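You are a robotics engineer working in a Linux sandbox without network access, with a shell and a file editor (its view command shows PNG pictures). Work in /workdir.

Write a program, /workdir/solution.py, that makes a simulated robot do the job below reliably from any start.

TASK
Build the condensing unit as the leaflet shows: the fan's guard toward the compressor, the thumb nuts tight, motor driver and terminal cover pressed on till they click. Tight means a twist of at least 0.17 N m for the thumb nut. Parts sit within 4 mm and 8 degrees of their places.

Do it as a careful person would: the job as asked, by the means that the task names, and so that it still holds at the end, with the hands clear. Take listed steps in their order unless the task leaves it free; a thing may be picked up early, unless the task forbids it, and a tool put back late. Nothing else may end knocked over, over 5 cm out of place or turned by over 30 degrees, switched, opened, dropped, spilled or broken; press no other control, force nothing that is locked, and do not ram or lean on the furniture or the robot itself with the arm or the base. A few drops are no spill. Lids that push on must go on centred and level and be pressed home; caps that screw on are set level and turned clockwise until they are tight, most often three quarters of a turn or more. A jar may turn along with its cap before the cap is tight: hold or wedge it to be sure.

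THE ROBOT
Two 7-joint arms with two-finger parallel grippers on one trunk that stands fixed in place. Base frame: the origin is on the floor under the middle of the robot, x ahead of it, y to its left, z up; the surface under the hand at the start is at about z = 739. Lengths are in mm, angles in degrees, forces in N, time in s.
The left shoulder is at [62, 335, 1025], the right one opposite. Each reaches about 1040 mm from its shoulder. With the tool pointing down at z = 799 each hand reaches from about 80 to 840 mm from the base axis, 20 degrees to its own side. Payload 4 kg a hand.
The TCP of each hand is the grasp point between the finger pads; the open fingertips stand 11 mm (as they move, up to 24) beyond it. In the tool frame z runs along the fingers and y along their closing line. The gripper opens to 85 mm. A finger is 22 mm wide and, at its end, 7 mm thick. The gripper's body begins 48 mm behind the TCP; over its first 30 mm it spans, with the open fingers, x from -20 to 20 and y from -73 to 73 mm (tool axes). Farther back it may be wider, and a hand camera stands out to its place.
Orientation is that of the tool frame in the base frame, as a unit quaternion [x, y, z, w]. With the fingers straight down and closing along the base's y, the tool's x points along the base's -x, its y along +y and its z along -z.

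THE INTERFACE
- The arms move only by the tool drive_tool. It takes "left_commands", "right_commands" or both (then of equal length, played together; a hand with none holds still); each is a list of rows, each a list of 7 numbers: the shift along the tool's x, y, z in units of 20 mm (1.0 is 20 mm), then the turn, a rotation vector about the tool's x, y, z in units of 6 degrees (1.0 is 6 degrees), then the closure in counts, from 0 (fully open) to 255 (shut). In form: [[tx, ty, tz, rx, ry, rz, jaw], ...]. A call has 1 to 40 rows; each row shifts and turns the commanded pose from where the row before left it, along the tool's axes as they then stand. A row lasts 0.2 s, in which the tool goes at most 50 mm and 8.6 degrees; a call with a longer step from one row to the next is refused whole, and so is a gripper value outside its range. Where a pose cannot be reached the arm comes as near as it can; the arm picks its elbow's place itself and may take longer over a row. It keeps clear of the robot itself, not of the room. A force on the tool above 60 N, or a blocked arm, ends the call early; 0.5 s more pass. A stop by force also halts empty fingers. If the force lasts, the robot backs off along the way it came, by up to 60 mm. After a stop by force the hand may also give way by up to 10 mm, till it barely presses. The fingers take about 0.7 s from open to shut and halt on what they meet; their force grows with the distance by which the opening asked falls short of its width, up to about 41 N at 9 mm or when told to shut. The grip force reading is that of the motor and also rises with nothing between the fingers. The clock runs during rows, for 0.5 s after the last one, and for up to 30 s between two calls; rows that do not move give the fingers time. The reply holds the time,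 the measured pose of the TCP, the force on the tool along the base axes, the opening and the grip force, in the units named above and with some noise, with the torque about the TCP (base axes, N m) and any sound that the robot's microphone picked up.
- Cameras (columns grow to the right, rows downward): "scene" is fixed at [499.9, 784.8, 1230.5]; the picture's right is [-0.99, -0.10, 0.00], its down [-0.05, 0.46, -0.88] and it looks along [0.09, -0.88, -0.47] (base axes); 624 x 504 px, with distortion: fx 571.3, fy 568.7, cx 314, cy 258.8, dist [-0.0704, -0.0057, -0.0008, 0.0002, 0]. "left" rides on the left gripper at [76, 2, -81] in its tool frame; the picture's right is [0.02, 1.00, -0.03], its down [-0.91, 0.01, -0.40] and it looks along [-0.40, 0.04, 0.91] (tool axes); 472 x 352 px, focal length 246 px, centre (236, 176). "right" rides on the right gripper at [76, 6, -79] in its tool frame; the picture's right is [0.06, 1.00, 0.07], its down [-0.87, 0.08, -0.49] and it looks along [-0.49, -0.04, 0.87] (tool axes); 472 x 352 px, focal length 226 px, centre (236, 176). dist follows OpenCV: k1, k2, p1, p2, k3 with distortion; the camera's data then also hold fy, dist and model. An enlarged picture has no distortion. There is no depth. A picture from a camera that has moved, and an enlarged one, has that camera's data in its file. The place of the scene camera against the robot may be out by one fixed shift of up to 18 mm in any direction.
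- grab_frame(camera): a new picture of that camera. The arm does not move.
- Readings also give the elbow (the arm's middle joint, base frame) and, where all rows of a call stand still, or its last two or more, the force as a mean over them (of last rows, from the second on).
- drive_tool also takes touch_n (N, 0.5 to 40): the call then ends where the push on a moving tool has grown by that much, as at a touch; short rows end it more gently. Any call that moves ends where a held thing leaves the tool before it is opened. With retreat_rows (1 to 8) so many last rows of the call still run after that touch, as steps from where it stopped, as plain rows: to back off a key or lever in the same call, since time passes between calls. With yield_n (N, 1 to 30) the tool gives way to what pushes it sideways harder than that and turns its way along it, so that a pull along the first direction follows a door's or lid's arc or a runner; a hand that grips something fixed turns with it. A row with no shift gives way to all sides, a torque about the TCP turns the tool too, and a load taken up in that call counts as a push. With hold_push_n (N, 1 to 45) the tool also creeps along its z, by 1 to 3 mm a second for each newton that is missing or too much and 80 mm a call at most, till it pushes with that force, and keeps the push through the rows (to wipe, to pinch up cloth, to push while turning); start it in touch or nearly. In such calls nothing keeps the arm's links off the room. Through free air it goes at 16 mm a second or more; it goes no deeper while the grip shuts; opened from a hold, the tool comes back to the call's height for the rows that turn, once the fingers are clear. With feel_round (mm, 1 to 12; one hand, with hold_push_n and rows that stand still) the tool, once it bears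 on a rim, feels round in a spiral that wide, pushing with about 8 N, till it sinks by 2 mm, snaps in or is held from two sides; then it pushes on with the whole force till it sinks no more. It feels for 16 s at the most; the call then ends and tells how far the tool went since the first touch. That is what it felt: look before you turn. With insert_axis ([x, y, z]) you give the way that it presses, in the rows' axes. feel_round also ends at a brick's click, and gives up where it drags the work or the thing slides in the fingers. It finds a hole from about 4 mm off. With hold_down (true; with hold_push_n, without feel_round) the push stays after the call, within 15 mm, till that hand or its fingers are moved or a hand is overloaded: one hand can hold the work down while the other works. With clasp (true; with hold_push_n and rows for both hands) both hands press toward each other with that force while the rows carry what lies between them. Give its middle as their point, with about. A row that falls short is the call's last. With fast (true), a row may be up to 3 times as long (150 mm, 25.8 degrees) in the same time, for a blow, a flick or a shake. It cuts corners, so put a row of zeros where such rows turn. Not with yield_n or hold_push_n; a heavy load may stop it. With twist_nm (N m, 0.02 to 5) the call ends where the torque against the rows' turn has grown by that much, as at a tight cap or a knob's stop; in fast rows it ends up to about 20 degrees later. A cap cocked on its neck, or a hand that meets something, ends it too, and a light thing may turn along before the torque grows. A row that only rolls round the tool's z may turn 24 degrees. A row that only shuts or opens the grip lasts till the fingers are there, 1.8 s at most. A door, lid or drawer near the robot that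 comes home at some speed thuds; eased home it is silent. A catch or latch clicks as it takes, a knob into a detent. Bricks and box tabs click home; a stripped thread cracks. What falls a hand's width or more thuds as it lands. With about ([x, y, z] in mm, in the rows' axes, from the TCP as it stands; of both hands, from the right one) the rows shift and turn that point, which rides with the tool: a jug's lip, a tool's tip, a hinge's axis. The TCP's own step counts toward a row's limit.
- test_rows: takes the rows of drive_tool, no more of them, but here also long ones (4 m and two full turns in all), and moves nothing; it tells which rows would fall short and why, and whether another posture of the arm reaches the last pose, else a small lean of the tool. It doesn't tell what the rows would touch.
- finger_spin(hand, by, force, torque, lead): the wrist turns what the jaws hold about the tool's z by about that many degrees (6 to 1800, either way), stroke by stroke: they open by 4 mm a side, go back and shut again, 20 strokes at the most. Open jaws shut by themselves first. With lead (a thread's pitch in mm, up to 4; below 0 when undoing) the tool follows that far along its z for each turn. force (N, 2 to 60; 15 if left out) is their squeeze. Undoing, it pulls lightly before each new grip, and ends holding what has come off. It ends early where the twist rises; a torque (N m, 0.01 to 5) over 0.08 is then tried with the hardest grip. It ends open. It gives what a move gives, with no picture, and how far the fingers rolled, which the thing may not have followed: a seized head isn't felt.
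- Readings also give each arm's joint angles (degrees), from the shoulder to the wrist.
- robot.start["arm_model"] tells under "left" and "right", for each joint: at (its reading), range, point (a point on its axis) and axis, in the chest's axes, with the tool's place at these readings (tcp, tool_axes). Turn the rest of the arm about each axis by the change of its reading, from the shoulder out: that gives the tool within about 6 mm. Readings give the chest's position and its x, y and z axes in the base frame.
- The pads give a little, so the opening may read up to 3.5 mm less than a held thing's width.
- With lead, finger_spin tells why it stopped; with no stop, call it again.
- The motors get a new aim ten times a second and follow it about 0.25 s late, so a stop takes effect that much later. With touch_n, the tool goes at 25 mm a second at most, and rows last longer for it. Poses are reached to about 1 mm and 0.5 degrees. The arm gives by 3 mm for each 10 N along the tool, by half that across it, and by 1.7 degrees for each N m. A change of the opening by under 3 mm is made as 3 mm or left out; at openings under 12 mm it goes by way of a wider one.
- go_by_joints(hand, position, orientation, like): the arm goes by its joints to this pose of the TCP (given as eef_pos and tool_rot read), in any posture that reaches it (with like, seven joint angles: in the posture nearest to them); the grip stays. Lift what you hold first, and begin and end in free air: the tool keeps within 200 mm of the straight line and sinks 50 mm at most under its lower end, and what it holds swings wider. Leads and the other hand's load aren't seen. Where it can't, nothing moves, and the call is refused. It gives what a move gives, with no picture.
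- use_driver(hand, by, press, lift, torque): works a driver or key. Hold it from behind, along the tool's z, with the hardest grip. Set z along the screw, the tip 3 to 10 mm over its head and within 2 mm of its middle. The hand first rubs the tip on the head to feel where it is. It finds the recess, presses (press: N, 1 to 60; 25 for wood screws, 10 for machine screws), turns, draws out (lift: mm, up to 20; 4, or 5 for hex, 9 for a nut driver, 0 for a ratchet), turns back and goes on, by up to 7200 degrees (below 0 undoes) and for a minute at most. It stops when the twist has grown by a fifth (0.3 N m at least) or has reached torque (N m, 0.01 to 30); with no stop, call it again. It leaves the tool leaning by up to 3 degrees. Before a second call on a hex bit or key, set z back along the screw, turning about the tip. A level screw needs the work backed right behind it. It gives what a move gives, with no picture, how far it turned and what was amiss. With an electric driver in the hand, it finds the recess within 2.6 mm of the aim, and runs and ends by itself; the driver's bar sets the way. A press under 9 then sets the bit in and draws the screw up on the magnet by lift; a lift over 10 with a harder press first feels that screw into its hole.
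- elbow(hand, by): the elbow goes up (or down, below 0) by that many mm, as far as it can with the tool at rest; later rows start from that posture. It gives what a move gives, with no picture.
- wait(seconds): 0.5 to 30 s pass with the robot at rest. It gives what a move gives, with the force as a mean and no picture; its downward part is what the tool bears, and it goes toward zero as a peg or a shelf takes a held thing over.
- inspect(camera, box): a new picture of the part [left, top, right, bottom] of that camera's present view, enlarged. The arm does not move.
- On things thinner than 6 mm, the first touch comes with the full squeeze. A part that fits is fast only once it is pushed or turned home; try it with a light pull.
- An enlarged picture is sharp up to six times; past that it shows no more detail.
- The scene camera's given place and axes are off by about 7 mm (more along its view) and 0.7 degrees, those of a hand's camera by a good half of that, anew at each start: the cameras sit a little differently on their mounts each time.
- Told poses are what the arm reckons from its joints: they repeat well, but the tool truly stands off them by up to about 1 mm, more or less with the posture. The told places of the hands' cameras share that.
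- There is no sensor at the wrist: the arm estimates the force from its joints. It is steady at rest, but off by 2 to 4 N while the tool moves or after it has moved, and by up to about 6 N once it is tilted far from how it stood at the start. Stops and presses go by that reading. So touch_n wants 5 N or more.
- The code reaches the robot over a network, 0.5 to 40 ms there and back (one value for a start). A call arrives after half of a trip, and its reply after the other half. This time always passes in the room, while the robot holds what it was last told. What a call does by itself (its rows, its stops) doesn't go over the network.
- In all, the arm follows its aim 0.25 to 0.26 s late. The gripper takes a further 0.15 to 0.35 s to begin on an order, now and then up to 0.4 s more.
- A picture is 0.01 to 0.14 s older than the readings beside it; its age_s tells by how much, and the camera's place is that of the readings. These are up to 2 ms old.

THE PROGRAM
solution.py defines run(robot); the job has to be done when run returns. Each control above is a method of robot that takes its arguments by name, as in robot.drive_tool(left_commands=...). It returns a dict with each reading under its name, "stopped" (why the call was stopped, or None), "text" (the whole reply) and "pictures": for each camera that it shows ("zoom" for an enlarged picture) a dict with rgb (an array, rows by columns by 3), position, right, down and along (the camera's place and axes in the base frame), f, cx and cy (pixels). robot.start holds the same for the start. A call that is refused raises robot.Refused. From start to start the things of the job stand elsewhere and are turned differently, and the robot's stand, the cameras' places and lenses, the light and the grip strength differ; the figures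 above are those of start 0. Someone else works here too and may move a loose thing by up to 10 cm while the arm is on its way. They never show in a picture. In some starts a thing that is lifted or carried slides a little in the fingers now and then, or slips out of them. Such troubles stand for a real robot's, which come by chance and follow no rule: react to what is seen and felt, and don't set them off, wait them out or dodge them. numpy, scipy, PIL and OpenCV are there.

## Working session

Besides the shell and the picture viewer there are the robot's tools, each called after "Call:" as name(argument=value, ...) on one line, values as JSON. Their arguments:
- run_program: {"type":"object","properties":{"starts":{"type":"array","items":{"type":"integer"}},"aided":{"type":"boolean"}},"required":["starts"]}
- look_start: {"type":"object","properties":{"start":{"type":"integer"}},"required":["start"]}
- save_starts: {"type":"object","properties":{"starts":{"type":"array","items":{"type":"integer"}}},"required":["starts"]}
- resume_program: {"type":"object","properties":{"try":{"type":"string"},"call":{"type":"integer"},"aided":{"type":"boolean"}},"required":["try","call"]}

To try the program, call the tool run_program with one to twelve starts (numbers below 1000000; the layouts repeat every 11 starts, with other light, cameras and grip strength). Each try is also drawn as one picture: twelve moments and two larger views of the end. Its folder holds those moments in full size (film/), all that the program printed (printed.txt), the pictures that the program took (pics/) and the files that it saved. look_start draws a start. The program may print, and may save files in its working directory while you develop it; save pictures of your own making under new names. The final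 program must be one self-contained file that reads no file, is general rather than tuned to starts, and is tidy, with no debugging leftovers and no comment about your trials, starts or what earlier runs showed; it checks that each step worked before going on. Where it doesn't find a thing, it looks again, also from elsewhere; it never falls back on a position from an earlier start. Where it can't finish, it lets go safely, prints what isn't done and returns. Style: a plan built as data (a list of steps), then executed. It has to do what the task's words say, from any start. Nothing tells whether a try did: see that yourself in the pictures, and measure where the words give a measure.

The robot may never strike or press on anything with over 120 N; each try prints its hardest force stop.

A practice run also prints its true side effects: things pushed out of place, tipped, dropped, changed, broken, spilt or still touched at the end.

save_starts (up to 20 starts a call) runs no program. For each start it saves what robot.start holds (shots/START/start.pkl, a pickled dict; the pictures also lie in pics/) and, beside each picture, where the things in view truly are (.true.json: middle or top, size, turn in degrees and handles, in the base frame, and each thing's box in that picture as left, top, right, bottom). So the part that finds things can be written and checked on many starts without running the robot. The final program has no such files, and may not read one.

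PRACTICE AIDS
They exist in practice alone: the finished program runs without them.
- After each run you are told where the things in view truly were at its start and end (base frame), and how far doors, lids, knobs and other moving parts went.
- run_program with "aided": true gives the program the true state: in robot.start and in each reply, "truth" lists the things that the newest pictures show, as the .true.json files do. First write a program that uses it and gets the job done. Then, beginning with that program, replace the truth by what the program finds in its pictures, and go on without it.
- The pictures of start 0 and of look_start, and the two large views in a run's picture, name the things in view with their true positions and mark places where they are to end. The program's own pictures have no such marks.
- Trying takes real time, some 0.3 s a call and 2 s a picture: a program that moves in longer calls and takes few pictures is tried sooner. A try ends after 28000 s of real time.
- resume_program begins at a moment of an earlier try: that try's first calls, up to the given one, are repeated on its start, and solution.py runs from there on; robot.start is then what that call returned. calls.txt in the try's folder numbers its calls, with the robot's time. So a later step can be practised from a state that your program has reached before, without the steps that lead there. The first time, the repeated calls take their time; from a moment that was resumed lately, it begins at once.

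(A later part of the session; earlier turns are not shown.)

```bash
cd /workdir && cat dev/build.sh && wc -l src/* && cat src/80_plan.py
```

```text
#!/bin/bash
# build.sh [final] [extra file]
cd /workdir
if [ "$1" = final ]; then cat src/*.py | grep -v '# DEV$' > solution.py; else cat src/*.py $1 > solution.py; fi
python3 -m py_compile solution.py && wc -l solution.py
    24 src/00_head.py
    42 src/01_dev.py
   181 src/10_geometry.py
   224 src/20_models.py
   105 src/30_view.py
   111 src/35_fit.py
   112 src/37_colour.py
   213 src/40_arm.py
   180 src/50_bench.py
   259 src/55_search.py
   109 src/60_grips.py
   434 src/70_skills.py
    92 src/80_plan.py
  2086 total


# ---------------------------------------------------------------- the plan

def is_measured(bench):
    return bench.scale is not None


def is_within_reach(bench):
    if not is_measured(bench) or sum(nut.fast for nut in bench.all(NUT)) == len(STUDS):
        return is_measured(bench)
    return all(best_stroke(bench, bench.first(PAN).frame, stud, 3)[0] > 30 for stud in STUDS)


def is_seated(bench, seat):
    return seat.part(bench) is not None


def is_fast(bench, seat):
    return is_seated(bench, seat) and seat.part(bench).fast


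def on(host, *points):
    return [(host, point) for point in points]


MOUNT_SEATS = [Seat(MOUNT, 31, on(PAN, (*stud, 12))) for stud in STUDS]
COMPRESSOR_PLACE = Seat(COMPRESSOR, 15, on(PAN, *[(*stud, 28) for stud in STUDS]))
NUT_SEATS = [Seat(NUT, 4, on(PAN, (*stud, 39.5))) for stud in STUDS]
DRIVER_SEAT = Seat(DRIVER, 8, on(PAN, (77, -76, 12), (147, -76, 12)))
COVER_SEAT = Seat(COVER, 9, on(COMPRESSOR, (11, -6, 83)))
FAN_SEAT = Seat(FAN, 18, on(PAN, (-75, -26, 12), (-75, 66, 12)))
RECEIVER_SEAT = Seat(RECEIVER, 20, on(PAN, (-22, -68, 12)))
CONDENSER_SEAT = Seat(CONDENSER, 20, on(PAN, (-109, -40, 12), (-109, 80, 12)))
LIQUID_SEAT = Seat(LIQUID_PIPE, 10, on(CONDENSER, (0, -60, 120)) + on(RECEIVER, (0, 0, 120)))
DISCHARGE_SEAT = Seat(DISCHARGE_PIPE, 10, on(CONDENSER, (0, 60, 120)) + on(COMPRESSOR, (-16, 8, 104)))

# Each step: its name, what does it, what tells that it is done, and the seat that these two are given.
PLAN = [
    ("find the base pan and the parts", prepare, is_measured),
    *[(f"set mount {k}", install, is_seated, seat) for k, seat in enumerate(MOUNT_SEATS, 1)],
    ("bring the studs within reach", draw_near, is_within_reach),
    ("set the compressor", install, is_seated, COMPRESSOR_PLACE),
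    *[(f"set thumb nut {k}", install, is_seated, seat) for k, seat in enumerate(NUT_SEATS, 1)],
    *[(f"tighten thumb nut {k}", tighten, is_fast, seat) for k, seat in enumerate(NUT_SEATS, 1)],
    ("set the motor driver", install, is_seated, DRIVER_SEAT),
    ("press the motor driver home", press_home, is_fast, DRIVER_SEAT),
    ("set the terminal cover", install, is_seated, COVER_SEAT),
    ("press the terminal cover home", press_home, is_fast, COVER_SEAT),
    ("set the fan", install, is_seated, FAN_SEAT),
    ("set the receiver", install, is_seated, RECEIVER_SEAT),
    ("set the condenser", install, is_seated, CONDENSER_SEAT),
    ("set the liquid pipe", install, is_seated, LIQUID_SEAT),
    ("set the discharge pipe", install, is_seated, DISCHARGE_SEAT),
]
ATTEMPTS = 7


def open_steps(bench):
    return [(name, action, arguments) for name, action, done, *arguments in PLAN if not done(bench, *arguments)]


def recover(bench):
    """After a trouble: frees the hands, and looks how things stand where it happened."""
    place = max(bench.arms, key=lambda arm: norm(arm.tool - arm.home)).tool[:3, 3]
    free_hands(bench)
    if is_measured(bench):
        take_stock(bench, place)
    for arm in bench.arms:
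        if arm.wound:
            bench.park(arm)


def run(robot):
    robot = Spy(robot)  # DEV
    bench, attempts = Bench(robot), Counter()
    resume(bench)  # DEV
    while (steps := open_steps(bench)) and attempts[steps[0][0]] < ATTEMPTS:
        name, action, arguments = steps[0]
        attempts[name] += 1
        checkpoint(bench, name)  # DEV
        try:
            action(bench, *arguments)
        except (Trouble, robot.Refused) as trouble:
            print(f"Trouble with '{name}': {trouble}.")
            dev("TROUBLE", trouble); checkpoint(bench, "trouble")  # DEV
            with suppress(Trouble, robot.Refused):
                recover(bench)
    for arm in sorted(bench.arms, key=lambda arm: -norm(arm.tool - arm.home)):
        with suppress(Trouble, robot.Refused):
            bench.park(arm)
    print("Not done: " + "; ".join(name for name, *_ in steps) + "." if steps else "The condensing unit is built.")
```

```bash
cd /workdir && cat src/70_skills.py
```

```text
# ---------------------------------------------------------------- taking and letting go

def withdraw(arm):
    """Lets go and draws the hand back to where it sees what it held."""
    arm.load = None
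    arm.set_opening(max(arm.opening, arm.gap + 10))
    arm.move(backed(arm.tool, 25), lookout(arm.tool, 25), pace=15, rest=2)


def reach_for(bench, thing, grip):
    """Brings the open hand over a thing, and measures it from there."""
    grip.arm.opening = WIDE
    dev("grip", thing.kind.name, grip.note)  # DEV
    bench.travel(grip.arm, lookout(thing.frame @ grip.take, 20))
    if not bench.sight(grip.arm, thing):
        raise Trouble(f"the {thing.kind.name} is not where it was")


def grasp(bench, thing, grip):
    """Goes down round a thing and shuts the fingers on it."""
    reach_for(bench, thing, grip)
    arm, tool, width = grip.arm, thing.frame @ grip.take, grip.handle.width * bench.scale
    arm.opening = grip.opening
    arm.move(backed(tool, 25), rest=2)
    if any(arm.move(tool, touch_n=8) or norm(arm.tool[:3, 3] - tool[:3, 3]) < 2 for _ in range(2)):
        arm.set_opening(width - grip.handle.squeeze)
        dev("gripped", arm.gap - width, arm.reply[arm.name + "_finger_force"], untwist(inv(tool) @ arm.tool), arm.force)  # DEV
        if abs(arm.gap - width) < 4.5 and arm.grips:
            return
    withdraw(arm)
    raise Trouble(f"the fingers did not get hold of the {thing.kind.name}")


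def check_load(bench, arm):
    if not (arm.grips and bench.sight_load(arm)):
        raise Trouble(f"the {arm.load.kind.name} has slipped")


def pick(bench, thing, grip):
    grasp(bench, thing, grip)
    arm, clear = grip.arm, thing.at[2] + 20
    arm.take(thing)
    arm.move(raised(arm.tool, grip.handle.lift), pace=10, rest=2)
    for _ in range(5 if thing.kind.weight else 0):
        if thing.at[2] < clear and not arm.reply["stopped"]:    # too heavy this far out
            dev("heavy", thing.at[2] - clear + 20)  # DEV
            arm.move(pose(25 * unit((arm.shoulder - thing.at) * (1, 1, 0))) @ arm.tool, pace=10, rest=2)
    check_load(bench, arm)


def lower(arm, aim):
    """Goes down to the aim, or until the load is stopped; gives how far it stays above the aim."""
    for force, past in ((7, 2), (10, 3)):
        if arm.tool[2, 3] - aim[2, 3] > 1.5:
            arm.move(raised(aim, -past), pace=4, touch_n=force)
            dev("  down", (arm.reply["stopped"] or "")[:60], arm.tool[:3, 3] - aim[:3, 3], arm.force)  # DEV
    return arm.tool[2, 3] - aim[2, 3]


def lay(arm, frame):
    """Lowers the load to a frame on the bench that it is over, and lets go."""
    aim = raised(frame @ inv(arm.hold), -1)
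    arm.move(raised(aim, arm.tool[2, 3] - aim[2, 3]), pace=20)
    lower(arm, aim)
    thing = arm.load
    withdraw(arm)
    thing.frame = frame


# ---------------------------------------------------------------- parts that lie badly

def anywhere(frame):
    return True


def any_grip(bench, thing, frame):
    """A function that gives the best grip by any handle from this frame to another."""
    return Grips(bench, thing, frame, range(len(thing.kind.handles))).best


def plan_move(bench, thing, grip_for, aims, count=6):
    """A grip that brings a part to a free spot, and its frame there; or None.

    Each aim is a way to rest, and a test that the frame has to pass.
    """
    for rest, suits in aims:
        stance = thing.kind.stance(bench.scale, *rest)
        for spot in bench.free_spots(thing, stance)[:count]:
            frames = [pose(spot, yaw) @ stance for yaw in np.arange(0, thing.kind.period_in(stance) or 1, 30)]
            moves = [(grip, frame) for grip, frame in zip(map(grip_for, frames), frames) if grip]
            for grip, frame in sorted(moves, key=lambda move: move[0].cost):
                if suits(frame):
                    return grip, frame @ grip.turn
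    return None


def move_part(bench, thing, aims, count=6):
    """Moves a part to a free spot, for the first of the aims that can be met."""
    t0 = time.time()  # DEV
    move = plan_move(bench, thing, any_grip(bench, thing, thing.frame), aims, count)
    dev("plan move", time.time() - t0, move and (move[1][:3, 3], round(tilt_of(move[1]))))  # DEV
    if not move:
        raise Trouble(f"the hands can't move the {thing.kind.name} as it lies")
    grip, frame = move
    pick(bench, thing, grip)
    if norm(untwist(grip.arm.hold @ grip.take)[3:]) > 8:    # it has swung in the fingers
        _, frame = plan_move(bench, thing, partial(keep_grip, bench, grip.arm), aims, count) or (None, None)
    if frame is None:
        raise Trouble(f"the {thing.kind.name} hangs badly in the fingers")
    bench.travel(grip.arm, raised(frame @ inv(grip.arm.hold), 25))
    check_load(bench, grip.arm)
    lay(grip.arm, frame)
    if not bench.sight(grip.arm, thing):
        raise Trouble(f"the {thing.kind.name} did not stay where it was set down")


def free_hands(bench):
    """Sets down what a hand still holds: on a free spot, or else right where it is."""
    for arm in bench.arms:
        thing = arm.load
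        if thing:
            arm.rest()
            aims = [(rest, anywhere) for rest in (*thing.kind.rests, UPRIGHT)]
            move = arm.grips and plan_move(bench, thing, partial(keep_grip, bench, arm), aims)
            with suppress(Trouble):
                if move:
                    bench.travel(arm, raised(move[1] @ inv(arm.hold), 35))
                    lay(arm, move[1])
            if arm.load and arm.grips:
                lay(arm, raised(thing.frame, bench.level - thing.kind.bottom(thing.frame)))
            arm.load, thing.fallen = None, True


def plan_hand_over(bench, thing, start, seat):
    """The grips with which one hand takes a part up and the other to its seat, and the frame between; or None."""
    plans = []
    for (giver, taker), yaw in itertools.product(itertools.permutations(bench.arms), (0, -25, 25)):
        meeting = sized(pose((560, 0, bench.level + MEETING), yaw, roll=45 * giver.side), bench.scale)
        taking = Grips(bench, thing, meeting, arms=[taker]).best(seat.frame(bench), seat.entry)
        if taking:
            tool = meeting @ taking.take
            hand = [carry(stage, hand_points(gap, 10))
                    for stage, gap in ((tool, 40), (lookout(tool, 20), 85), (lookout(tool, 70), 85))]
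            giving = Grips(bench, thing, start, [1], [giver]).best(meeting, -10, hand)
            plans += [(giving, taking, meeting)] if giving else []
    return min(plans, key=lambda plan: plan[0].cost + plan[1].cost, default=None)


def hand_over(bench, thing, giving, taking, meeting):
    giver, taker = giving.arm, taking.arm
    pick(bench, thing, giving)
    bench.travel(giver, meeting @ giving.turn @ inv(giver.hold))
    check_load(bench, giver)
    thing.frame = thing.frame @ inv(giving.turn)
    giver.take(thing)
    bench.travel(taker, backed(thing.frame @ taking.take, 200))
    grasp(bench, thing, taking)
    taker.take(thing)
    giver.load = None
    giver.set_opening(giver.gap + 12)
    giver.move(backed(giver.tool, 25), backed(giver.tool, 200), pace=20)
    check_load(bench, taker)


def fetch(bench, thing, seat):
    """Gets a part into a hand that can seat it, first moving it or standing it up if need be; gives the grip."""
    def direct(frame):
        upright = min(tilt_of(frame @ turn) for turn in kind.turns) < (20 if stands else 50)
        return upright and Grips(bench, thing, frame).best(seat.frame(bench), seat.entry)

    def onward(frame):
        if stands:
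            return plan_move(bench, thing, any_grip(bench, thing, frame), [(UPRIGHT, direct)], 2)
        return plan_hand_over(bench, thing, frame, seat)

    kind, stands = thing.kind, UPRIGHT in thing.kind.rests
    aims = [(rest, direct if rest == UPRIGHT else onward) for rest in kind.rests if rest != UPSIDE_DOWN]
    for _ in range(4):
        if grip := direct(thing.frame):
            pick(bench, thing, grip)
            return grip
        if plan := not stands and onward(thing.frame):
            hand_over(bench, thing, *plan)
            return plan[1]
        move_part(bench, thing, aims + [(rest, anywhere) for rest in kind.rests])
    raise Trouble(f"the {kind.name} does not come to hand")


# ---------------------------------------------------------------- seating

# How far beside the measured place a part is tried, if it does not go in.
FEELING = (0, 0), (0, 0), (1.3, 0), (-1.3, 0), (0, 1.3), (0, -1.3), (1.8, 1.8), (-1.8, -1.8), (1.8, -1.8), (-1.8, 1.8)


@dataclass(eq=False)
class Seat:
    """A part's place in the unit."""
    kind: Kind
    entry: float    # how far the part goes into it
    points: list    # for each of the part's pegs: the kind of part that bears it, and where

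    def frame(self, bench):
        """The frame that brings the part's pegs to the points, as they were last seen."""
        points = np.array([carry(bench.first(host).frame, point) for host, point in self.points])
        pegs = np.array(self.kind.pegs, float)
        here, there = ((p - p.mean(0)) @ (1, 1j, 0) for p in (pegs, points))
        yaw = np.degrees(np.angle(np.vdot(here, there)))
        return sized(pose(points.mean(0), yaw), bench.scale) @ pose(-pegs.mean(0))

    def holds(self, bench, thing):
        marks = [*self.kind.pegs, self.kind.mesh.high * UP]
        wanted = carry(self.frame(bench), marks)
        return any(np.abs(carry(thing.frame @ turn, marks) - wanted).max() < 3.5 for turn in self.kind.turns)

    def part(self, bench):
        return next((thing for thing in bench.things if thing.seat is self), None)


def ease(arm, *tools):
    """A short move with a load."""
    if not (arm.move(*tools, pace=20, rest=2) and arm.grips):
        raise Trouble(f"the {arm.load.kind.name} has slipped or met something")


def put(bench, grip, seat):
    """Carries the load over its seat, measures both once more, lowers it by touch and lets go."""
    arm, thing, entry = grip.arm, grip.arm.load, seat.entry * bench.scale

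    def goal(rise=0.0):
        return raised(seat.frame(bench) @ grip.turn @ inv(arm.hold), rise)

    bench.travel(arm, lookout(goal(), entry + 8))
    for aside in FEELING:
        check_load(bench, arm)
        for kind, point in dict(seat.points).items():
            host = bench.first(kind)
            if kind is not PAN:
                ease(arm, arm.clear_view(lookout(goal(), entry + 8), carry(host.frame, point) + entry * UP))
            if not bench.sight(arm, host):
                raise Trouble(f"the {kind.name} is not where it was")
        if thing.kind.slender:
            ease(arm, goal(entry + 12))
            check_load(bench, arm)
        aim = pose((*aside, 0)) @ goal()
        ease(arm, raised(aim, entry + 8))
        if lower(arm, aim) < min(entry / 2, 3) and arm.grips:
            withdraw(arm)
            thing.frame = seat.frame(bench)
            return
        ease(arm, goal(entry + 8), lookout(goal(), entry + 8))
    raise Trouble(f"the {thing.kind.name} does not go into its seat")


def install(bench, seat):
    """Takes a loose part and sets it in the seat."""
    loose, place = [thing for thing in bench.all(seat.kind) if not thing.seat], seat.frame(bench)[:3, 3]
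    if not loose:
        raise Trouble(f"no {seat.kind.name} was found")
    thing = min(loose, key=lambda thing: norm(thing.at - place))
    if not (seat.kind is NUT and seat.holds(bench, thing)):     # a nut that is on its stud may have caught the thread
        grip = fetch(bench, thing, seat)
        grip.arm.clicked = False
        put(bench, grip, seat)
        thing.fast = grip.arm.clicked and seat.kind in (DRIVER, COVER)
        if not (thing.fast or bench.sight(grip.arm, thing) and seat.holds(bench, thing)):
            raise Trouble(f"the {seat.kind.name} is not in its seat")
    thing.seat = seat


def press_home(bench, seat):
    """Presses on a seated part with the shut fingertips until it clicks."""
    thing = seat.part(bench)
    grip = Grips(bench, thing, thing.frame).best(thing.frame, 25)
    if not grip:
        raise Trouble(f"the {seat.kind.name} is out of reach")
    reach_for(bench, thing, grip)
    arm = grip.arm
    arm.set_opening(0)
    tips = carry(arm.tool, pads_mesh(0).quads.reshape(-1, 3))
    tip = tips[tips[:, 2] < tips[:, 2].min() + 0.5].mean(0)
    touch = pose(carry(thing.frame, seat.kind.mesh.high * UP) - tip) @ arm.tool
    arm.move(raised(touch, 12), raised(touch, 4), pace=15)
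    arm.clicked = False
    for preload, force in ((0, 25), (0, 40), (6, 40)):
        if preload:
            arm.move(raised(touch, -preload), pace=3)
        arm.move(raised(touch, -50), pace=3, touch_n=force)
        dev("  press", force, arm.clicked, (arm.reply["stopped"] or "")[:60], arm.tool[:3, 3] - touch[:3, 3], arm.force)  # DEV
        arm.move(raised(touch, 4), pace=5)
        if arm.clicked:
            break
    arm.move(raised(touch, 25), pace=15)
    thing.fast = arm.clicked
    if not thing.fast:
        raise Trouble(f"the {seat.kind.name} did not click")


# ---------------------------------------------------------------- the thumb nuts

PAN_SPREAD = 125    # how far from its middle the pan's friction acts
STROKES = 5         # between two looks at a nut


@lru_cache(maxsize=None)
def free_bearings(x, y, scale):
    """The bearings on the pan in which a hand on the nut at x, y keeps clear of the compressor's body."""
    body = carry(COMPRESSOR_SEAT, COMPRESSOR.points[COMPRESSOR.points[:, 2] < 95]) - (x, y, 31)
    body, handle = body[body[:, 2] > 8] * scale, NUT.handles[0]
    bearings = heading((x, y) - COMPRESSOR_SEAT[:2, 3]) + np.arange(-35, 36)
    return bearings[[hand_clearance(grip_on(handle, scale, bearing, 0), handle.width * scale + 8, body) > 3.5
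                     for bearing in bearings]]


def best_stroke(bench, pan, stud, spare=0.0):
    """The longest roll round a stud, with the camera away from the compressor: (angle, arm, first bearing)."""
    top = carry(pan, (*stud, 63))
    bearings = heading(pan[:, 0]) + free_bearings(*stud, bench.scale)
    best = 0.0, None, 0.0
    for arm in sorted(bench.arms, key=lambda arm: norm(arm.shoulder - top)):
        at = top + spare * unit((top - arm.shoulder) * (1, 1, 0))
        able = bearings[np.isfinite(arm.strain([pointing(at, bearing) for bearing in bearings]))]
        for run in np.split(able, np.flatnonzero(np.diff(able) > 1.5) + 1):
            if len(run) - 1 > best[0]:
                best = len(run) - 1, arm, run[-1]
    return best


def swept(points, way, margin):
    """Whether the pan comes near the points in any of these frames."""
    return any((np.abs(carry(inv(frame), points[::4])[:, :2]) < PAN.mesh.high[:2] + margin).all(1).any()
               for frame in way)


def trail(frame, hitch, move):
    """The frames that the pan goes through when it is drawn by one of its points, round which it can swing."""
    way = [frame]
    for step in [np.divide(move, 6)] * 6:
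        lever = carry(way[-1], hitch) - way[-1][:3, 3]
        swing = np.degrees(np.cross(lever, step)[2] / (lever @ lever + PAN_SPREAD ** 2))
        way.append(pose(step) @ turned(way[-1], swing, hitch))
    return way[1:]


def plan_slide(bench, pan):
    """The least slide that brings the studs within reach: by which mount and how far, and the parts in its way."""
    moves = sorted(((x, y, 0) for x in range(-200, 101, 10) for y in range(-195, 196, 15)), key=norm)
    loose = [thing for thing in bench.things if thing is not pan and not thing.seat]
    least, best = np.inf, None
    for move, mount in itertools.product(moves, bench.all(MOUNT)):
        way = trail(pan.frame, carry(inv(pan.frame), mount.at), move)
        if norm(move) < least and all(best_stroke(bench, way[-1], stud, 12)[0] > 40 for stud in STUDS):
            hit = [thing for thing in loose if swept(thing.points, way, 8)]
            cost = norm(move) + sum(100 if thing.kind in (*SMALL, DRIVER, FAN) else np.inf for thing in hit)
            if cost < least:
                least, best = cost, (mount, move, hit)
                note = move, np.round(carry(inv(pan.frame), mount.at)), heading(way[-1][:, 0]) - heading(pan.frame[:, 0]), [thing.kind.name for thing in hit]  # DEV
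    if not best:
        raise Trouble("there is no room to draw the pan within reach")
    dev("draw near", note)  # DEV
    return best


def draw_near(bench):
    """Slides the pan over the bench by a mount, so that a hand can stand upright over each stud."""
    pan = bench.first(PAN)
    mount, move, hit = plan_slide(bench, pan)
    hitch = carry(inv(pan.frame), mount.at)
    for thing in hit:
        def clear(frame, points=thing.kind.points):
            return not swept(carry(frame, points), trail(pan.frame, hitch, move), 30)
        move_part(bench, thing, [(UPRIGHT, clear)], 30)
    arm = bench.nearer_arm(mount.at + move)
    grip = Grips(bench, mount, mount.frame, arms=[arm]).best(mount.frame)
    if not grip:
        raise Trouble("the base pan is out of reach")
    grasp(bench, mount, grip)
    start = arm.tool
    arm.move(pose(move) @ start, pace=6)
    bench.shift(pan, trail(pan.frame, hitch, (arm.tool - start)[:3, 3] * (1, 1, 0))[-1])
    dev("  dragged", arm.reply["stopped"], arm.force)  # DEV
    withdraw(arm)
    if not bench.sight(bench.overlook(pan.at), pan, 30, 25):
        raise Trouble("the base pan did not follow the hand")


def sight_nut(bench, arm, nut, holds):
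    """Measures a nut on its stud, with the open hand round it in each of the holds."""
    views = []
    for hold in holds:
        if not arm.move(pose(nut.at) @ hold, pace=10, rest=2):
            raise Trouble("the hand was stopped at the thumb nut")
        views.append(arm.look(nut.corners, 4))
    frames = [raised(nut.frame, rise) for rise in (2, 0, -2)]
    share, frame = roam(NUT.mesh, frames, views, bench.solids(nut), (2, 2, 2, 0, 0, 0), 3)
    snap("turn", views, [(NUT.mesh, frame)], bench.solids(nut), nut.frame)  # DEV
    dev("  nut", frame[:3, 3] - nut.at, share, truly(bench, frame))  # DEV
    if share < PROOF:
        raise Trouble("the thumb nut is not seen on its stud")
    nut.frame = frame


def tighten(bench, seat):
    """Turns a nut down stroke by stroke, until it is on its foot and the hardest grip only slips round it."""
    nut, pan, stud = seat.part(bench), bench.first(PAN), seat.points[0][1][:2]
    foot = carry(pan.frame @ COMPRESSOR_SEAT, (0, 0, 4))[2]
    angle, arm, bearing = best_stroke(bench, pan.frame, stud)
    if angle < 20:
        raise Trouble("the thumb nut is out of reach")
    width, third = NUT.handles[0].width * bench.scale, np.r_[0, 0, 0, 0, 0, angle / 3]
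    arm.opening = width - 12
    stroke = [arm.row(), *[arm.row(third)] * 3]
    arm.opening = width + 8
    stroke += [arm.row(), *[arm.row(-third)] * 3]
    first, last = (grip_on(NUT.handles[0], bench.scale, way, 0) for way in (bearing, bearing - angle))
    bench.travel(arm, pose(nut.at + 30 * UP) @ last)
    if not bench.sight(arm, nut):
        raise Trouble("the thumb nut is not on its stud")
    heights, two_turns = [], int(np.ceil(720 / (STROKES * angle)))
    for _ in range(40):
        sight_nut(bench, arm, nut, (last, first))
        heights.append(nut.at[2] - foot)
        dev("  tighten", arm.name, angle, heights[-1])  # DEV
        if len(heights) > two_turns and heights[-1 - two_turns] - 0.8 < heights[-1] < 2.5:
            nut.fast = True
            arm.move(raised(arm.tool, 30), pace=15)
            return
        arm.move(pose(nut.at) @ first)
        if not arm.drive((stroke * STROKES)[:-3], twist_nm=1.2):
            if "torque" not in arm.reply["stopped"]:
                heights.pop()
            arm.rest()
    raise Trouble("the thumb nut does not come tight")
```

```bash
cd /workdir && cat src/55_search.py src/50_bench.py
```

```text
# ---------------------------------------------------------------- finding things

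STOCK = {PAN: 1, COMPRESSOR: 1, DRIVER: 1, RECEIVER: 1, FAN: 1, CONDENSER: 1, LIQUID_PIPE: 1, DISCHARGE_PIPE: 1,
         MOUNT: 3, COVER: 1, NUT: 3}
SMALL = (MOUNT, COVER, NUT)
BOARDED = (RECEIVER, CONDENSER, LIQUID_PIPE, DISCHARGE_PIPE)
POCKET = pose((0, 0, 6))
FLOORS = 0, 6, 12, 15   # the bench, the board's pockets, the pan, the board
AREA = (230, -1030), (1100, 1030)
REACH = 950             # from a shoulder


def lacking(bench, kind):
    return STOCK[kind] - len(bench.all(kind))


def survey(bench, bearings, out, calibrate=False):
    """Both arms look over the bench from high up."""
    for arm in bench.arms:
        arm.views, pads = [], []
        for bearing in np.multiply(bearings, arm.side):
            bench.travel(arm, pointing(arm.shoulder + carry(pose(yaw=bearing), (out, 0, 70)), bearing, 38))
            arm.views.append(arm.look())
            pads += arm.look_at_pads() if calibrate else []
        if calibrate:
            arm.calibrate(pads)


def colour_map(bench):
    return ColourMap([view for arm in bench.arms for view in arm.views], bench.level, *AREA)


def find_pan(bench):
    """Looks for the pan while its size isn't known; tells whether it was found."""
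    for _, frame in colour_map(bench).candidates(PAN, np.eye(4), 6):
        views = [bench.overlook(frame[:3, 3]).look(carry(frame, PAN.mesh.corners), 45)]
        frames = [sized(turned(frame, flip + yaw), scale)
                  for flip in (0, 180) for yaw in np.linspace(-12, 12, 11) for scale in (0.92, 0.96, 1, 1.04, 1.08)]
        frames = [fit(PAN.mesh, frame, views, [], (5, 5, 0, 0, 0, 3, 3), (5, 3, 2, 1, 0.6))
                  for _, frame in seek(PAN.mesh, frames, views, [], 45, 5)[:6]]
        share, frame = best_of(PAN.mesh, frames, views, [])
        dev("pan", share, frame[:3, 3], scale_of(frame)); snap("pan", views, [(PAN.mesh, frame)])  # DEV
        if share > 0.5:
            bench.add(PAN, frame)
            return True
    return False


def triangulate(views, frame):
    """From a far and a near view of the pan: its frame, and the turn that would set the camera right."""
    frames = [fit(PAN.mesh, seek(PAN.mesh, [frame], [view], [], 8, 2)[0][1], [view], [], (5, 5, 9, 1, 1, 3, 0),
                  (3, 2, 1, 0.6, 0.4, 0.3)) for view in views]
    far, near = (carry(inv(rigid(seen)), view.eye)[2] for view, seen in zip(views, frames))
    drop = views[0].eye[2] - views[1].eye[2]
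    ratio = drop / (far - near)
    places = [view.eye + ratio * (seen[:3, 3] - view.eye) for view, seen in zip(views, frames)]
    normal = unit(frames[0][:3, 2]) + unit(frames[1][:3, 2]) + 2 * unit(drop * UP + places[1] - places[0])
    return sized(pose(places[1], heading(frames[1][:, 0])), ratio * scale_of(frame)), np.cross(unit(normal), UP)


def gauge(bench):
    """Measures the size of the parts and the height of the bench, and levels both cameras by the pan."""
    pan, frames = bench.first(PAN), []
    for arm in sorted(bench.arms, key=lambda arm: norm(arm.shoulder - pan.at)):
        bench.travel(arm, arm.vantage(pan.at))
        arm.views.append(arm.look(pan.corners, 10))
        if not arm.move(arm.vantage(pan.at, 140), rest=2):
            raise Trouble("something is in the way over the pan")
        arm.views.append(arm.look(pan.corners, 10))
        _, turn = triangulate(arm.views[-2:], pan.frame)
        camera, pivot = arm.views[-1].frame, pose(arm.tool[:3, 3])
        arm.correct(inv(camera) @ pivot @ twist([0, 0, 0, *np.degrees(turn)]) @ inv(pivot) @ camera)
        frames.append(triangulate(arm.views[-2:], pan.frame)[0])
        dev("gauge", arm.name, np.degrees(turn), frames[-1][:3, 3], 100 * scale_of(frames[-1]))  # DEV
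        arm.move(arm.vantage(pan.at))
    mean = np.mean(frames, axis=0)
    bench.level, bench.scale = mean[2, 3], scale_of(mean)
    pan.frame = sized(pose(mean[:3, 3], heading(mean[:, 0])), bench.scale)


def ring_contrast(view, frame, others):
    """How clearly the bright rings of the guard show on the side of the fan that its x points to; 0.25 if unseen."""
    radii, angles = np.meshgrid((12, 21, 30, 39), np.radians(np.r_[-60:60:4, 120:240:4]))
    inner, ring, outer = (carry(frame, np.c_[np.full(r.size, 13.5), (r * np.cos(angles)).ravel(),
                                             46 + (r * np.sin(angles)).ravel()]) for r in (radii - 3, radii, radii + 3))
    shown = view.shows(ring, [(FAN.mesh, frame), *others])
    ratio = (view.brightness(ring) + 20) / (np.maximum(view.brightness(inner), view.brightness(outer)) + 20)
    return ((ratio[shown] > 1.15).sum() + 5) / (shown.sum() + 20)


def find_guard(bench, fan):
    """Looks at both sides of the fan and turns its frame so that x points to the guard."""
    frames = [fan.frame, fan.frame @ pose(yaw=180)]
    views = [bench.overlook(fan.middle + 150 * frame[:3, 0], 240, 40).look(fan.corners) for frame in frames]
    contrasts = [ring_contrast(view, frame, bench.solids(fan)) for view, frame in zip(views, frames)]
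    dev("guard", np.array(contrasts)); snap("guard", views, [(FAN.mesh, fan.frame)], bench.solids(fan))  # DEV
    fan.frame = frames[np.argmax(contrasts)]


def find_board(bench, condenser):
    """The board that the condenser stands in."""
    frame = condenser.frame @ inv(POCKET)
    views = [bench.overlook(condenser.at).look(carry(frame, BOARD.mesh.corners), 15)]
    share, frame = locate(BOARD, [frame], views, bench.solids(), 16, 2)
    dev("board", share)  # DEV
    if share > 0.4:
        bench.add(BOARD, frame)


def note_find(bench, share, frame, kind):
    if share > 0.62 and lacking(bench, kind):
        thing = bench.add(kind, frame)
        if kind is FAN:
            find_guard(bench, thing)
        if kind is CONDENSER and not bench.all(BOARD):
            find_board(bench, thing)


def rivals(kind):
    return SMALL if kind in SMALL else [kind]


def as_laid_out(bench, kind):
    return [kind.stance(bench.scale) @ (POCKET if kind in BOARDED else np.eye(4))]


def any_way(bench, kind, floors=(0, 12)):
    """The stances in which a part may have come to rest, at these heights over the bench."""
    rests = {UPRIGHT, *kind.rests}
    return [raised(kind.stance(bench.scale, *rest), floor) for rest in rests for floor in floors]


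def floors_near(bench, place):
    """The heights of the bench, the pan and the widest tops round a place."""
    points, tops = bench.obstacles() - (*place[:2], bench.level), {}
    for x, y, z in sorted(points[np.linalg.norm(points[:, :2], axis=1) < 30].tolist(), key=itemgetter(2)):
        tops[x // 8, y // 8] = 4 * round(z / 4)
    return [0, 12] + [top for top, _ in Counter(top for top in tops.values() if top > 16).most_common(3)]


def glance(bench, kind, frame):
    """Takes a closer look where a part seems to stand as it was laid out, and notes what is there."""
    views = [bench.overlook(frame[:3, 3]).look(carry(frame, kind.mesh.corners), 20)]
    frames = [turned(frame, yaw) for yaw in ((0, 120, 240) if kind is COMPRESSOR else [0])]
    best = max(((*locate(rival, frames, views, bench.solids(), 20, 18), rival) for rival in rivals(kind)),
               key=itemgetter(0))
    dev("glance", best[2].name, best[1][:3, 3], heading(best[1][:, 0]), best[0]); snap("find " + best[2].name, views, [(best[2].mesh, best[1])], bench.solids(), frames[0])  # DEV
    note_find(bench, *best)


def settled(bench, kind, frame):
    """A frame that is nearly upright, or nearly on a floor, made just so."""
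    if tilt_of(frame) < 4:
        frame = sized(pose(carry(frame, kind.mesh.middle), heading(frame[:, 0])), bench.scale) @ pose(-kind.mesh.middle)
    rise = min(bench.level + bench.scale * np.array(FLOORS) - kind.bottom(frame), key=abs)
    return raised(frame, rise) if rise > -3 else frame


def tumbled(mesh, frame):
    """Frames of a round part with the same middle, and with its axis pointing all round."""
    middle, centred = carry(frame, mesh.middle), sized(pose(), scale_of(frame)) @ pose(-mesh.middle)
    tips = np.degrees(np.arccos(np.linspace(1, -1, 40)))
    return [pose(middle, 137.5 * k, tip) @ centred for k, tip in enumerate(tips)]


def work_out(bench, kind, place, frames, views):
    """How a part lies near a place, in one of the frames or any other way: (support, frame)."""
    mesh, others = kind.mesh, bench.solids()
    stances = pose((*place[:2], bench.level)) @ any_way(bench, kind, floors_near(bench, place))
    found = [locate(kind, [frame], views, [], 24, turn) for group, turn in ((frames, 8), (stances, 180))
             for frame in group]
    seeds = sorted((frame for _, frame in found), key=lambda frame: support(mesh, frame, views, [], others))[-4:]
    share, frame = roam(mesh, seeds, views, [], (4, 4, 5, 7, 7, 5), 12)
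    if kind in SMALL:
        share, frame = roam(mesh, [frame, *tumbled(mesh, frame)], views, [], (3, 3, 3, 12, 12, 12), 6)
    half = mesh.high - mesh.middle
    for shift in (7, 16, 7, 3):
        if share < 0.82 and shift < norm(half) / 2:
            turns = np.minimum(np.degrees(shift / np.sqrt(half @ half - half ** 2)), 2 * shift)
            pivot = rigid(frame @ pose(mesh.middle))
            share, frame = roam(mesh, [frame], views, [], (shift, shift, shift, *turns), 25, pivot)
    plain = (support(mesh, frame, views, [], others) > 0.4 and kind.bottom(frame) > bench.level - 5
             and all(view.holds(view.project(carry(frame, mesh.middle)), 15) for view in views))
    dev("  work out", kind.name, share, support(kind.mesh, frame, views, others), support(kind.mesh, frame, views, [], others), kind.bottom(frame) - bench.level, tilt_of(frame))  # DEV
    return plain * support(mesh, frame, views, others), settled(bench, kind, frame)


def examine(bench, kind, frame):
    """Looks from three sides where a part may have come to rest, at or under a frame, and notes what is there."""
    place, radius = carry(frame, kind.mesh.middle), norm(kind.mesh.high - kind.mesh.middle)
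    frames = [raised(frame, -drop) for drop in np.arange(0, min(kind.bottom(frame) - bench.level + 4, 90), 9)]
    ring = lathe([(radius + 15, 0)], "", pose((*place[:2], bench.level)), 8)[0][0]
    region = np.concatenate([ring, *[carry(frame, kind.mesh.corners) for frame in frames]])
    views = [bench.overlook(place, 260, 40, lean).look(region) for lean in (-24, 0, 24)]
    best = max(((*work_out(bench, rival, place, frames, views), rival) for rival in rivals(kind)
                if lacking(bench, rival)), key=itemgetter(0))
    dev("examine", kind.name, place, "->", best[2].name, carry(best[1], best[2].mesh.middle), "tilt", tilt_of(best[1]), "bottom", best[2].bottom(best[1]) - bench.level, "support", best[0]); snap("examine " + best[2].name, views, [(best[2].mesh, best[1])], bench.solids(), frame)  # DEV
    note_find(bench, *best)


def search(bench, stances, check):
    """Checks for all that is lacking, where the arms' views show its colours."""
    colours = colour_map(bench)
    for kind in STOCK:
        if lacking(bench, kind):
            colours.blank(bench.solids(*bench.all(BOARD)))
            hints = [thing.at for thing in bench.things if {kind, thing.kind} <= {BOARD, *BOARDED} and not thing.seat]
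            count, places = 3 + 2 * lacking(bench, kind), []
            found = [one for stance in stances(bench, kind)
                     for one in colours.candidates(kind, stance, count, hints * (check is glance))]
            for _, frame in sorted(found, key=itemgetter(0), reverse=True):
                place = carry(frame, kind.mesh.middle)
                known = [*places, *[thing.middle for thing in bench.things if thing.kind not in (PAN, BOARD)]]
                new = all(norm(place - old) > 20 for old in known)
                near = norm((place - bench.nearer_arm(place).shoulder)[:2]) < REACH
                if lacking(bench, kind) and len(places) < count and new and near:
                    dev("  colour", kind.name, place, _)  # DEV
                    places.append(place)
                    check(bench, kind, frame)


def prepare(bench):
    """Finds the pan, the measures and the parts."""
    bench.things = []
    for arm in bench.arms:
        arm.unwind()
    survey(bench, (45, 10, -25), 500, calibrate=True)
    if not find_pan(bench):
        survey(bench, (60, 30, 0, -30), 640)
        find_pan(bench)
    gauge(bench)
    search(bench, as_laid_out, glance)


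def take_stock(bench, place):
    """Checks the things round a place, and looks for what is lacking: first there, then all over the bench."""
    pan = bench.first(PAN)
    arm = bench.overlook(pan.at)
    if not bench.sight(arm, pan):
        bench.sight(arm, pan, 110, 30)
    loose = [thing for thing in bench.things if thing.kind not in (PAN, BOARD) and not thing.fast
             and not (thing.seat and thing.seat.entry > 10) and (thing.fallen or norm((thing.at - place)[:2]) < 250)]
    lost = [thing for thing in sorted(loose, key=lambda thing: thing.at[1])
            if thing.fallen or not bench.sight(bench.overlook(thing.middle), thing)]
    bench.things = [thing for thing in bench.things if thing not in lost]
    for thing in lost:
        examine(bench, thing.kind, thing.frame)
    for arm in bench.arms:
        arm.views = []
    if any(lacking(bench, kind) for kind in STOCK):
        for aside in ((-70, -130, 0), (60, 0, 0), (-70, 130, 0)):
            arm = bench.overlook(place + aside, slack=40)
            arm.views.append(arm.look())
        search(bench, any_way, examine)
    if any(lacking(bench, kind) for kind in STOCK):
        survey(bench, (55, 30, 5, -25), 600)
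        search(bench, any_way, examine)


# ---------------------------------------------------------------- what stands on the bench

PROOF = 0.55    # the share of a thing's edges that has to show


@dataclass(eq=False)
class Thing:
    kind: Kind
    frame: np.ndarray       # with the scale
    seat: object = None     # where it sits in the unit
    fast: bool = False      # clicked home or screwed tight
    fallen: bool = False    # it left the fingers unseen

    @property
    def at(self):
        return self.frame[:3, 3]

    @property
    def middle(self):
        return carry(self.frame, self.kind.mesh.middle)

    @property
    def points(self):
        return carry(self.frame, self.kind.points)

    @property
    def corners(self):
        return carry(self.frame, self.kind.mesh.corners)


class Bench:
    """Where everything is, and how the arms get about among it."""

    def __init__(self, robot):
        self.arms = [Arm(robot, name) for name in ("left", "right")]
        self.level, self.scale = 739.0, None
        self.things = []
        self.ground = []    # places where things have stood

    def add(self, kind, frame):
        self.things.append(Thing(kind, frame))
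        self.ground.append(self.things[-1].middle[:2])
        return self.things[-1]

    def all(self, kind):
        return [thing for thing in self.things if thing.kind is kind]

    def first(self, kind):
        if not self.all(kind):
            raise Trouble(f"the {kind.name} was not found")
        return self.all(kind)[0]

    def solids(self, *but):
        return [(thing.kind.mesh, thing.frame) for thing in self.things if thing not in but]

    def obstacles(self, *but):
        return np.concatenate([[(0, 0, self.level)]] + [thing.points for thing in self.things if thing not in but])

    def free_spots(self, thing, stance):
        """Places on the bench with room for a thing in that stance and for the fingers, the handiest first."""
        pan = self.first(PAN)
        hull = cv2.convexHull(np.array([*self.ground, *pan.corners[:, :2] * 0.8 + pan.at[:2] * 0.2], np.float32))
        spots = np.array([(x, y, self.level) for x in range(300, 1000, 20) for y in range(-1000, 1000, 20)
                          if cv2.pointPolygonTest(hull, (x, y), True) > 15])
        radius = np.linalg.norm(carry(stance, thing.kind.points)[:, :2], axis=1).max()
        room = cKDTree(self.obstacles(thing)[:, :2]).query(spots[:, :2])[0] - radius
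        near, onward, *out = (np.linalg.norm((spots - place)[:, :2], axis=1)
                              for place in (thing.middle, pan.at, *[arm.shoulder for arm in self.arms]))
        costs = near + onward / 2 + 3 * np.maximum(np.min(out, 0) - 600, 0) + 5 * np.maximum(60 - room, 0)
        chosen = []
        for k in np.argsort(costs):
            if room[k] > 25 and all(norm(spots[k] - spot) > 50 for spot in chosen):
                chosen.append(spots[k])
        return chosen

    def shift(self, thing, frame):
        """Notes a thing's new frame; the pan takes along what is built on it."""
        change = frame @ inv(thing.frame)
        for other in self.things:
            if other is thing or (other.seat and thing.kind is PAN):
                other.frame = change @ other.frame

    def skyline(self, arm):
        """A function that tells how high a tool frame has to be for the hand and its load to clear everything."""
        def cells(points):
            return tuple(np.clip(points[:, :2] // 10 + 150, 0, 299).astype(int).T)

        def height(tool):
            placed = carry(tool, body)
            return tool[2, 3] + (tops[cells(placed)] - placed[:, 2]).max() + (20 if arm.load else 45)

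        obstacles, tops = self.obstacles(arm.load), np.full((300, 300), self.level)
        np.maximum.at(tops, cells(obstacles), obstacles[:, 2])
        tops = cv2.dilate(tops, cv2.getStructuringElement(cv2.MORPH_ELLIPSE, (7, 7)))
        body = hand_points(round(max(arm.gap, arm.opening)))
        if arm.load:
            body = np.r_[body, carry(arm.hold, arm.load.kind.points)]
        return height

    def route(self, arm, goal):
        """Tool frames up, and then across and down to the goal. A load is carried no higher than it has to be."""
        def at(tool, z):
            return arm.within_reach(raised(tool, z - tool[2, 3]))

        height, ends = self.skyline(arm), (arm.tool, goal)
        across = arm.swing(*ends)
        needs = np.array([max(tool[2, 3], height(tool), height(at(tool, height(tool)))) for tool in across])
        apart = np.abs(np.subtract.outer(*[np.arange(len(across))] * 2))
        heights = (needs - (25 if arm.load else 6) * np.maximum(apart - 1, 0)).max(1)
        up, down = ([at(tool, z) for z in np.linspace(tool[2, 3], top, 4)] for tool, top in zip(ends, heights[[0, -1]]))
        return up[1:], [*map(at, across[1:], heights[1:]), *down[2:0:-1], goal]

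    def travel(self, arm, goal):
        for other in self.arms:
            if other is not arm and not other.load:
                self.park(other)
        self.follow(arm, goal)

    def park(self, arm):
        if norm(arm.tool[:3, 3] - arm.home[:3, 3]) > 20:
            self.follow(arm, arm.home)
            if arm.wound:
                arm.unwind()

    def follow(self, arm, goal):
        up, onward = self.route(arm, goal)
        for tools in [up, onward] if arm.load and arm.load.kind.weight else [up + onward]:
            through = arm.move(*tools, pace=30 if arm.load else 45, rest=2)
            if through and norm(arm.tool[:3, 3] - tools[-1][:3, 3]) > 4:
                dev("short", untwist(inv(tools[-1]) @ arm.tool))  # DEV
                through = arm.move(tools[-1], rest=2) and arm.tool[2, 3] > tools[-1][2, 3] - 10
            if not through:
                raise Trouble(f"the {arm.name} arm was stopped on its way")

    def nearer_arm(self, place):
        return min(self.arms, key=lambda arm: norm(arm.shoulder - place))

    def overlook(self, place, height=300.0, slack=130.0, lean=0.0):
        """Brings the nearer arm's camera over a place, unless it is there already; gives that arm."""
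        arm = self.nearer_arm(place)
        goal, arm.opening = arm.within_reach(arm.vantage(np.r_[place[:2], self.level], height, lean)), WIDE
        if norm(untwist(inv(arm.tool) @ goal) * (1, 1, 1, 4, 4, 4)) > slack:
            self.travel(arm, goal)
        return arm

    def sight(self, arm, thing, radius=7.0, turn=2.0):
        """Measures a resting thing near where it was; tells whether it is there."""
        views, others = [arm.look(thing.corners, radius + 2)], self.solids(thing)
        share, frame = locate(thing.kind, [thing.frame], views, others, radius, turn)
        dev("sight", thing.kind.name, frame[:3, 3], heading(frame[:, 0]), "moved", untwist(inv(rigid(thing.frame)) @ rigid(frame)), "support", share)  # DEV
        snap(thing.kind.name, views, [(thing.kind.mesh, frame)], others, thing.frame)  # DEV
        if share > PROOF:
            self.shift(thing, frame)
        return share > PROOF

    def sight_load(self, arm):
        """Measures how a thing lies in the fingers, in which it may have slid; tells whether it is there."""
        thing = arm.load
        mesh, others = thing.kind.mesh, self.solids(thing)
        views, roll = [arm.look(thing.corners, 5)], 0.5
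        if thing.kind.slender:
            peg = max(thing.kind.pegs, key=lambda peg: carry(arm.hold, peg)[0])
            views, roll = views + [arm.look(carry(thing.frame, [peg, peg + mesh.high * UP]), 15)], 2
        pivot = arm.tool @ pose((0, 0, fingertip(arm.gap) - 8))
        frame = fit(mesh, thing.frame, views, others, (2, 0.5, 0.15, roll, 1.5, 1.5, 0), pivot=pivot)
        share = support(mesh, frame, views, others)
        drops, swings, rounds = (5, 0, 6) if share > 0.75 else (25, 90, 40)
        slides = [raised(thing.frame, -drop) for drop in np.arange(0, drops, 1.5)]
        slides += [pivot @ pose(pitch=swing) @ inv(pivot) @ thing.frame for swing in range(-swings, swings, 3)]
        slid = roam(mesh, slides, views, others, (3, 0.4, 2, 4, 3, 2), rounds, pivot)
        dev("in hand", thing.kind.name, untwist(inv(pivot) @ frame @ inv(thing.frame) @ pivot), "support", share, "slid" if slid[0] > share + 0.06 else "", untwist(inv(pivot) @ slid[1] @ inv(thing.frame) @ pivot), slid[0])  # DEV
        if slid[0] > share + 0.06:
            share, frame = slid
        snap("held " + thing.kind.name, views, [(mesh, frame)], others, thing.frame)  # DEV
        if share > PROOF:
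            thing.frame = frame
            arm.take(thing)
        return share > PROOF
```

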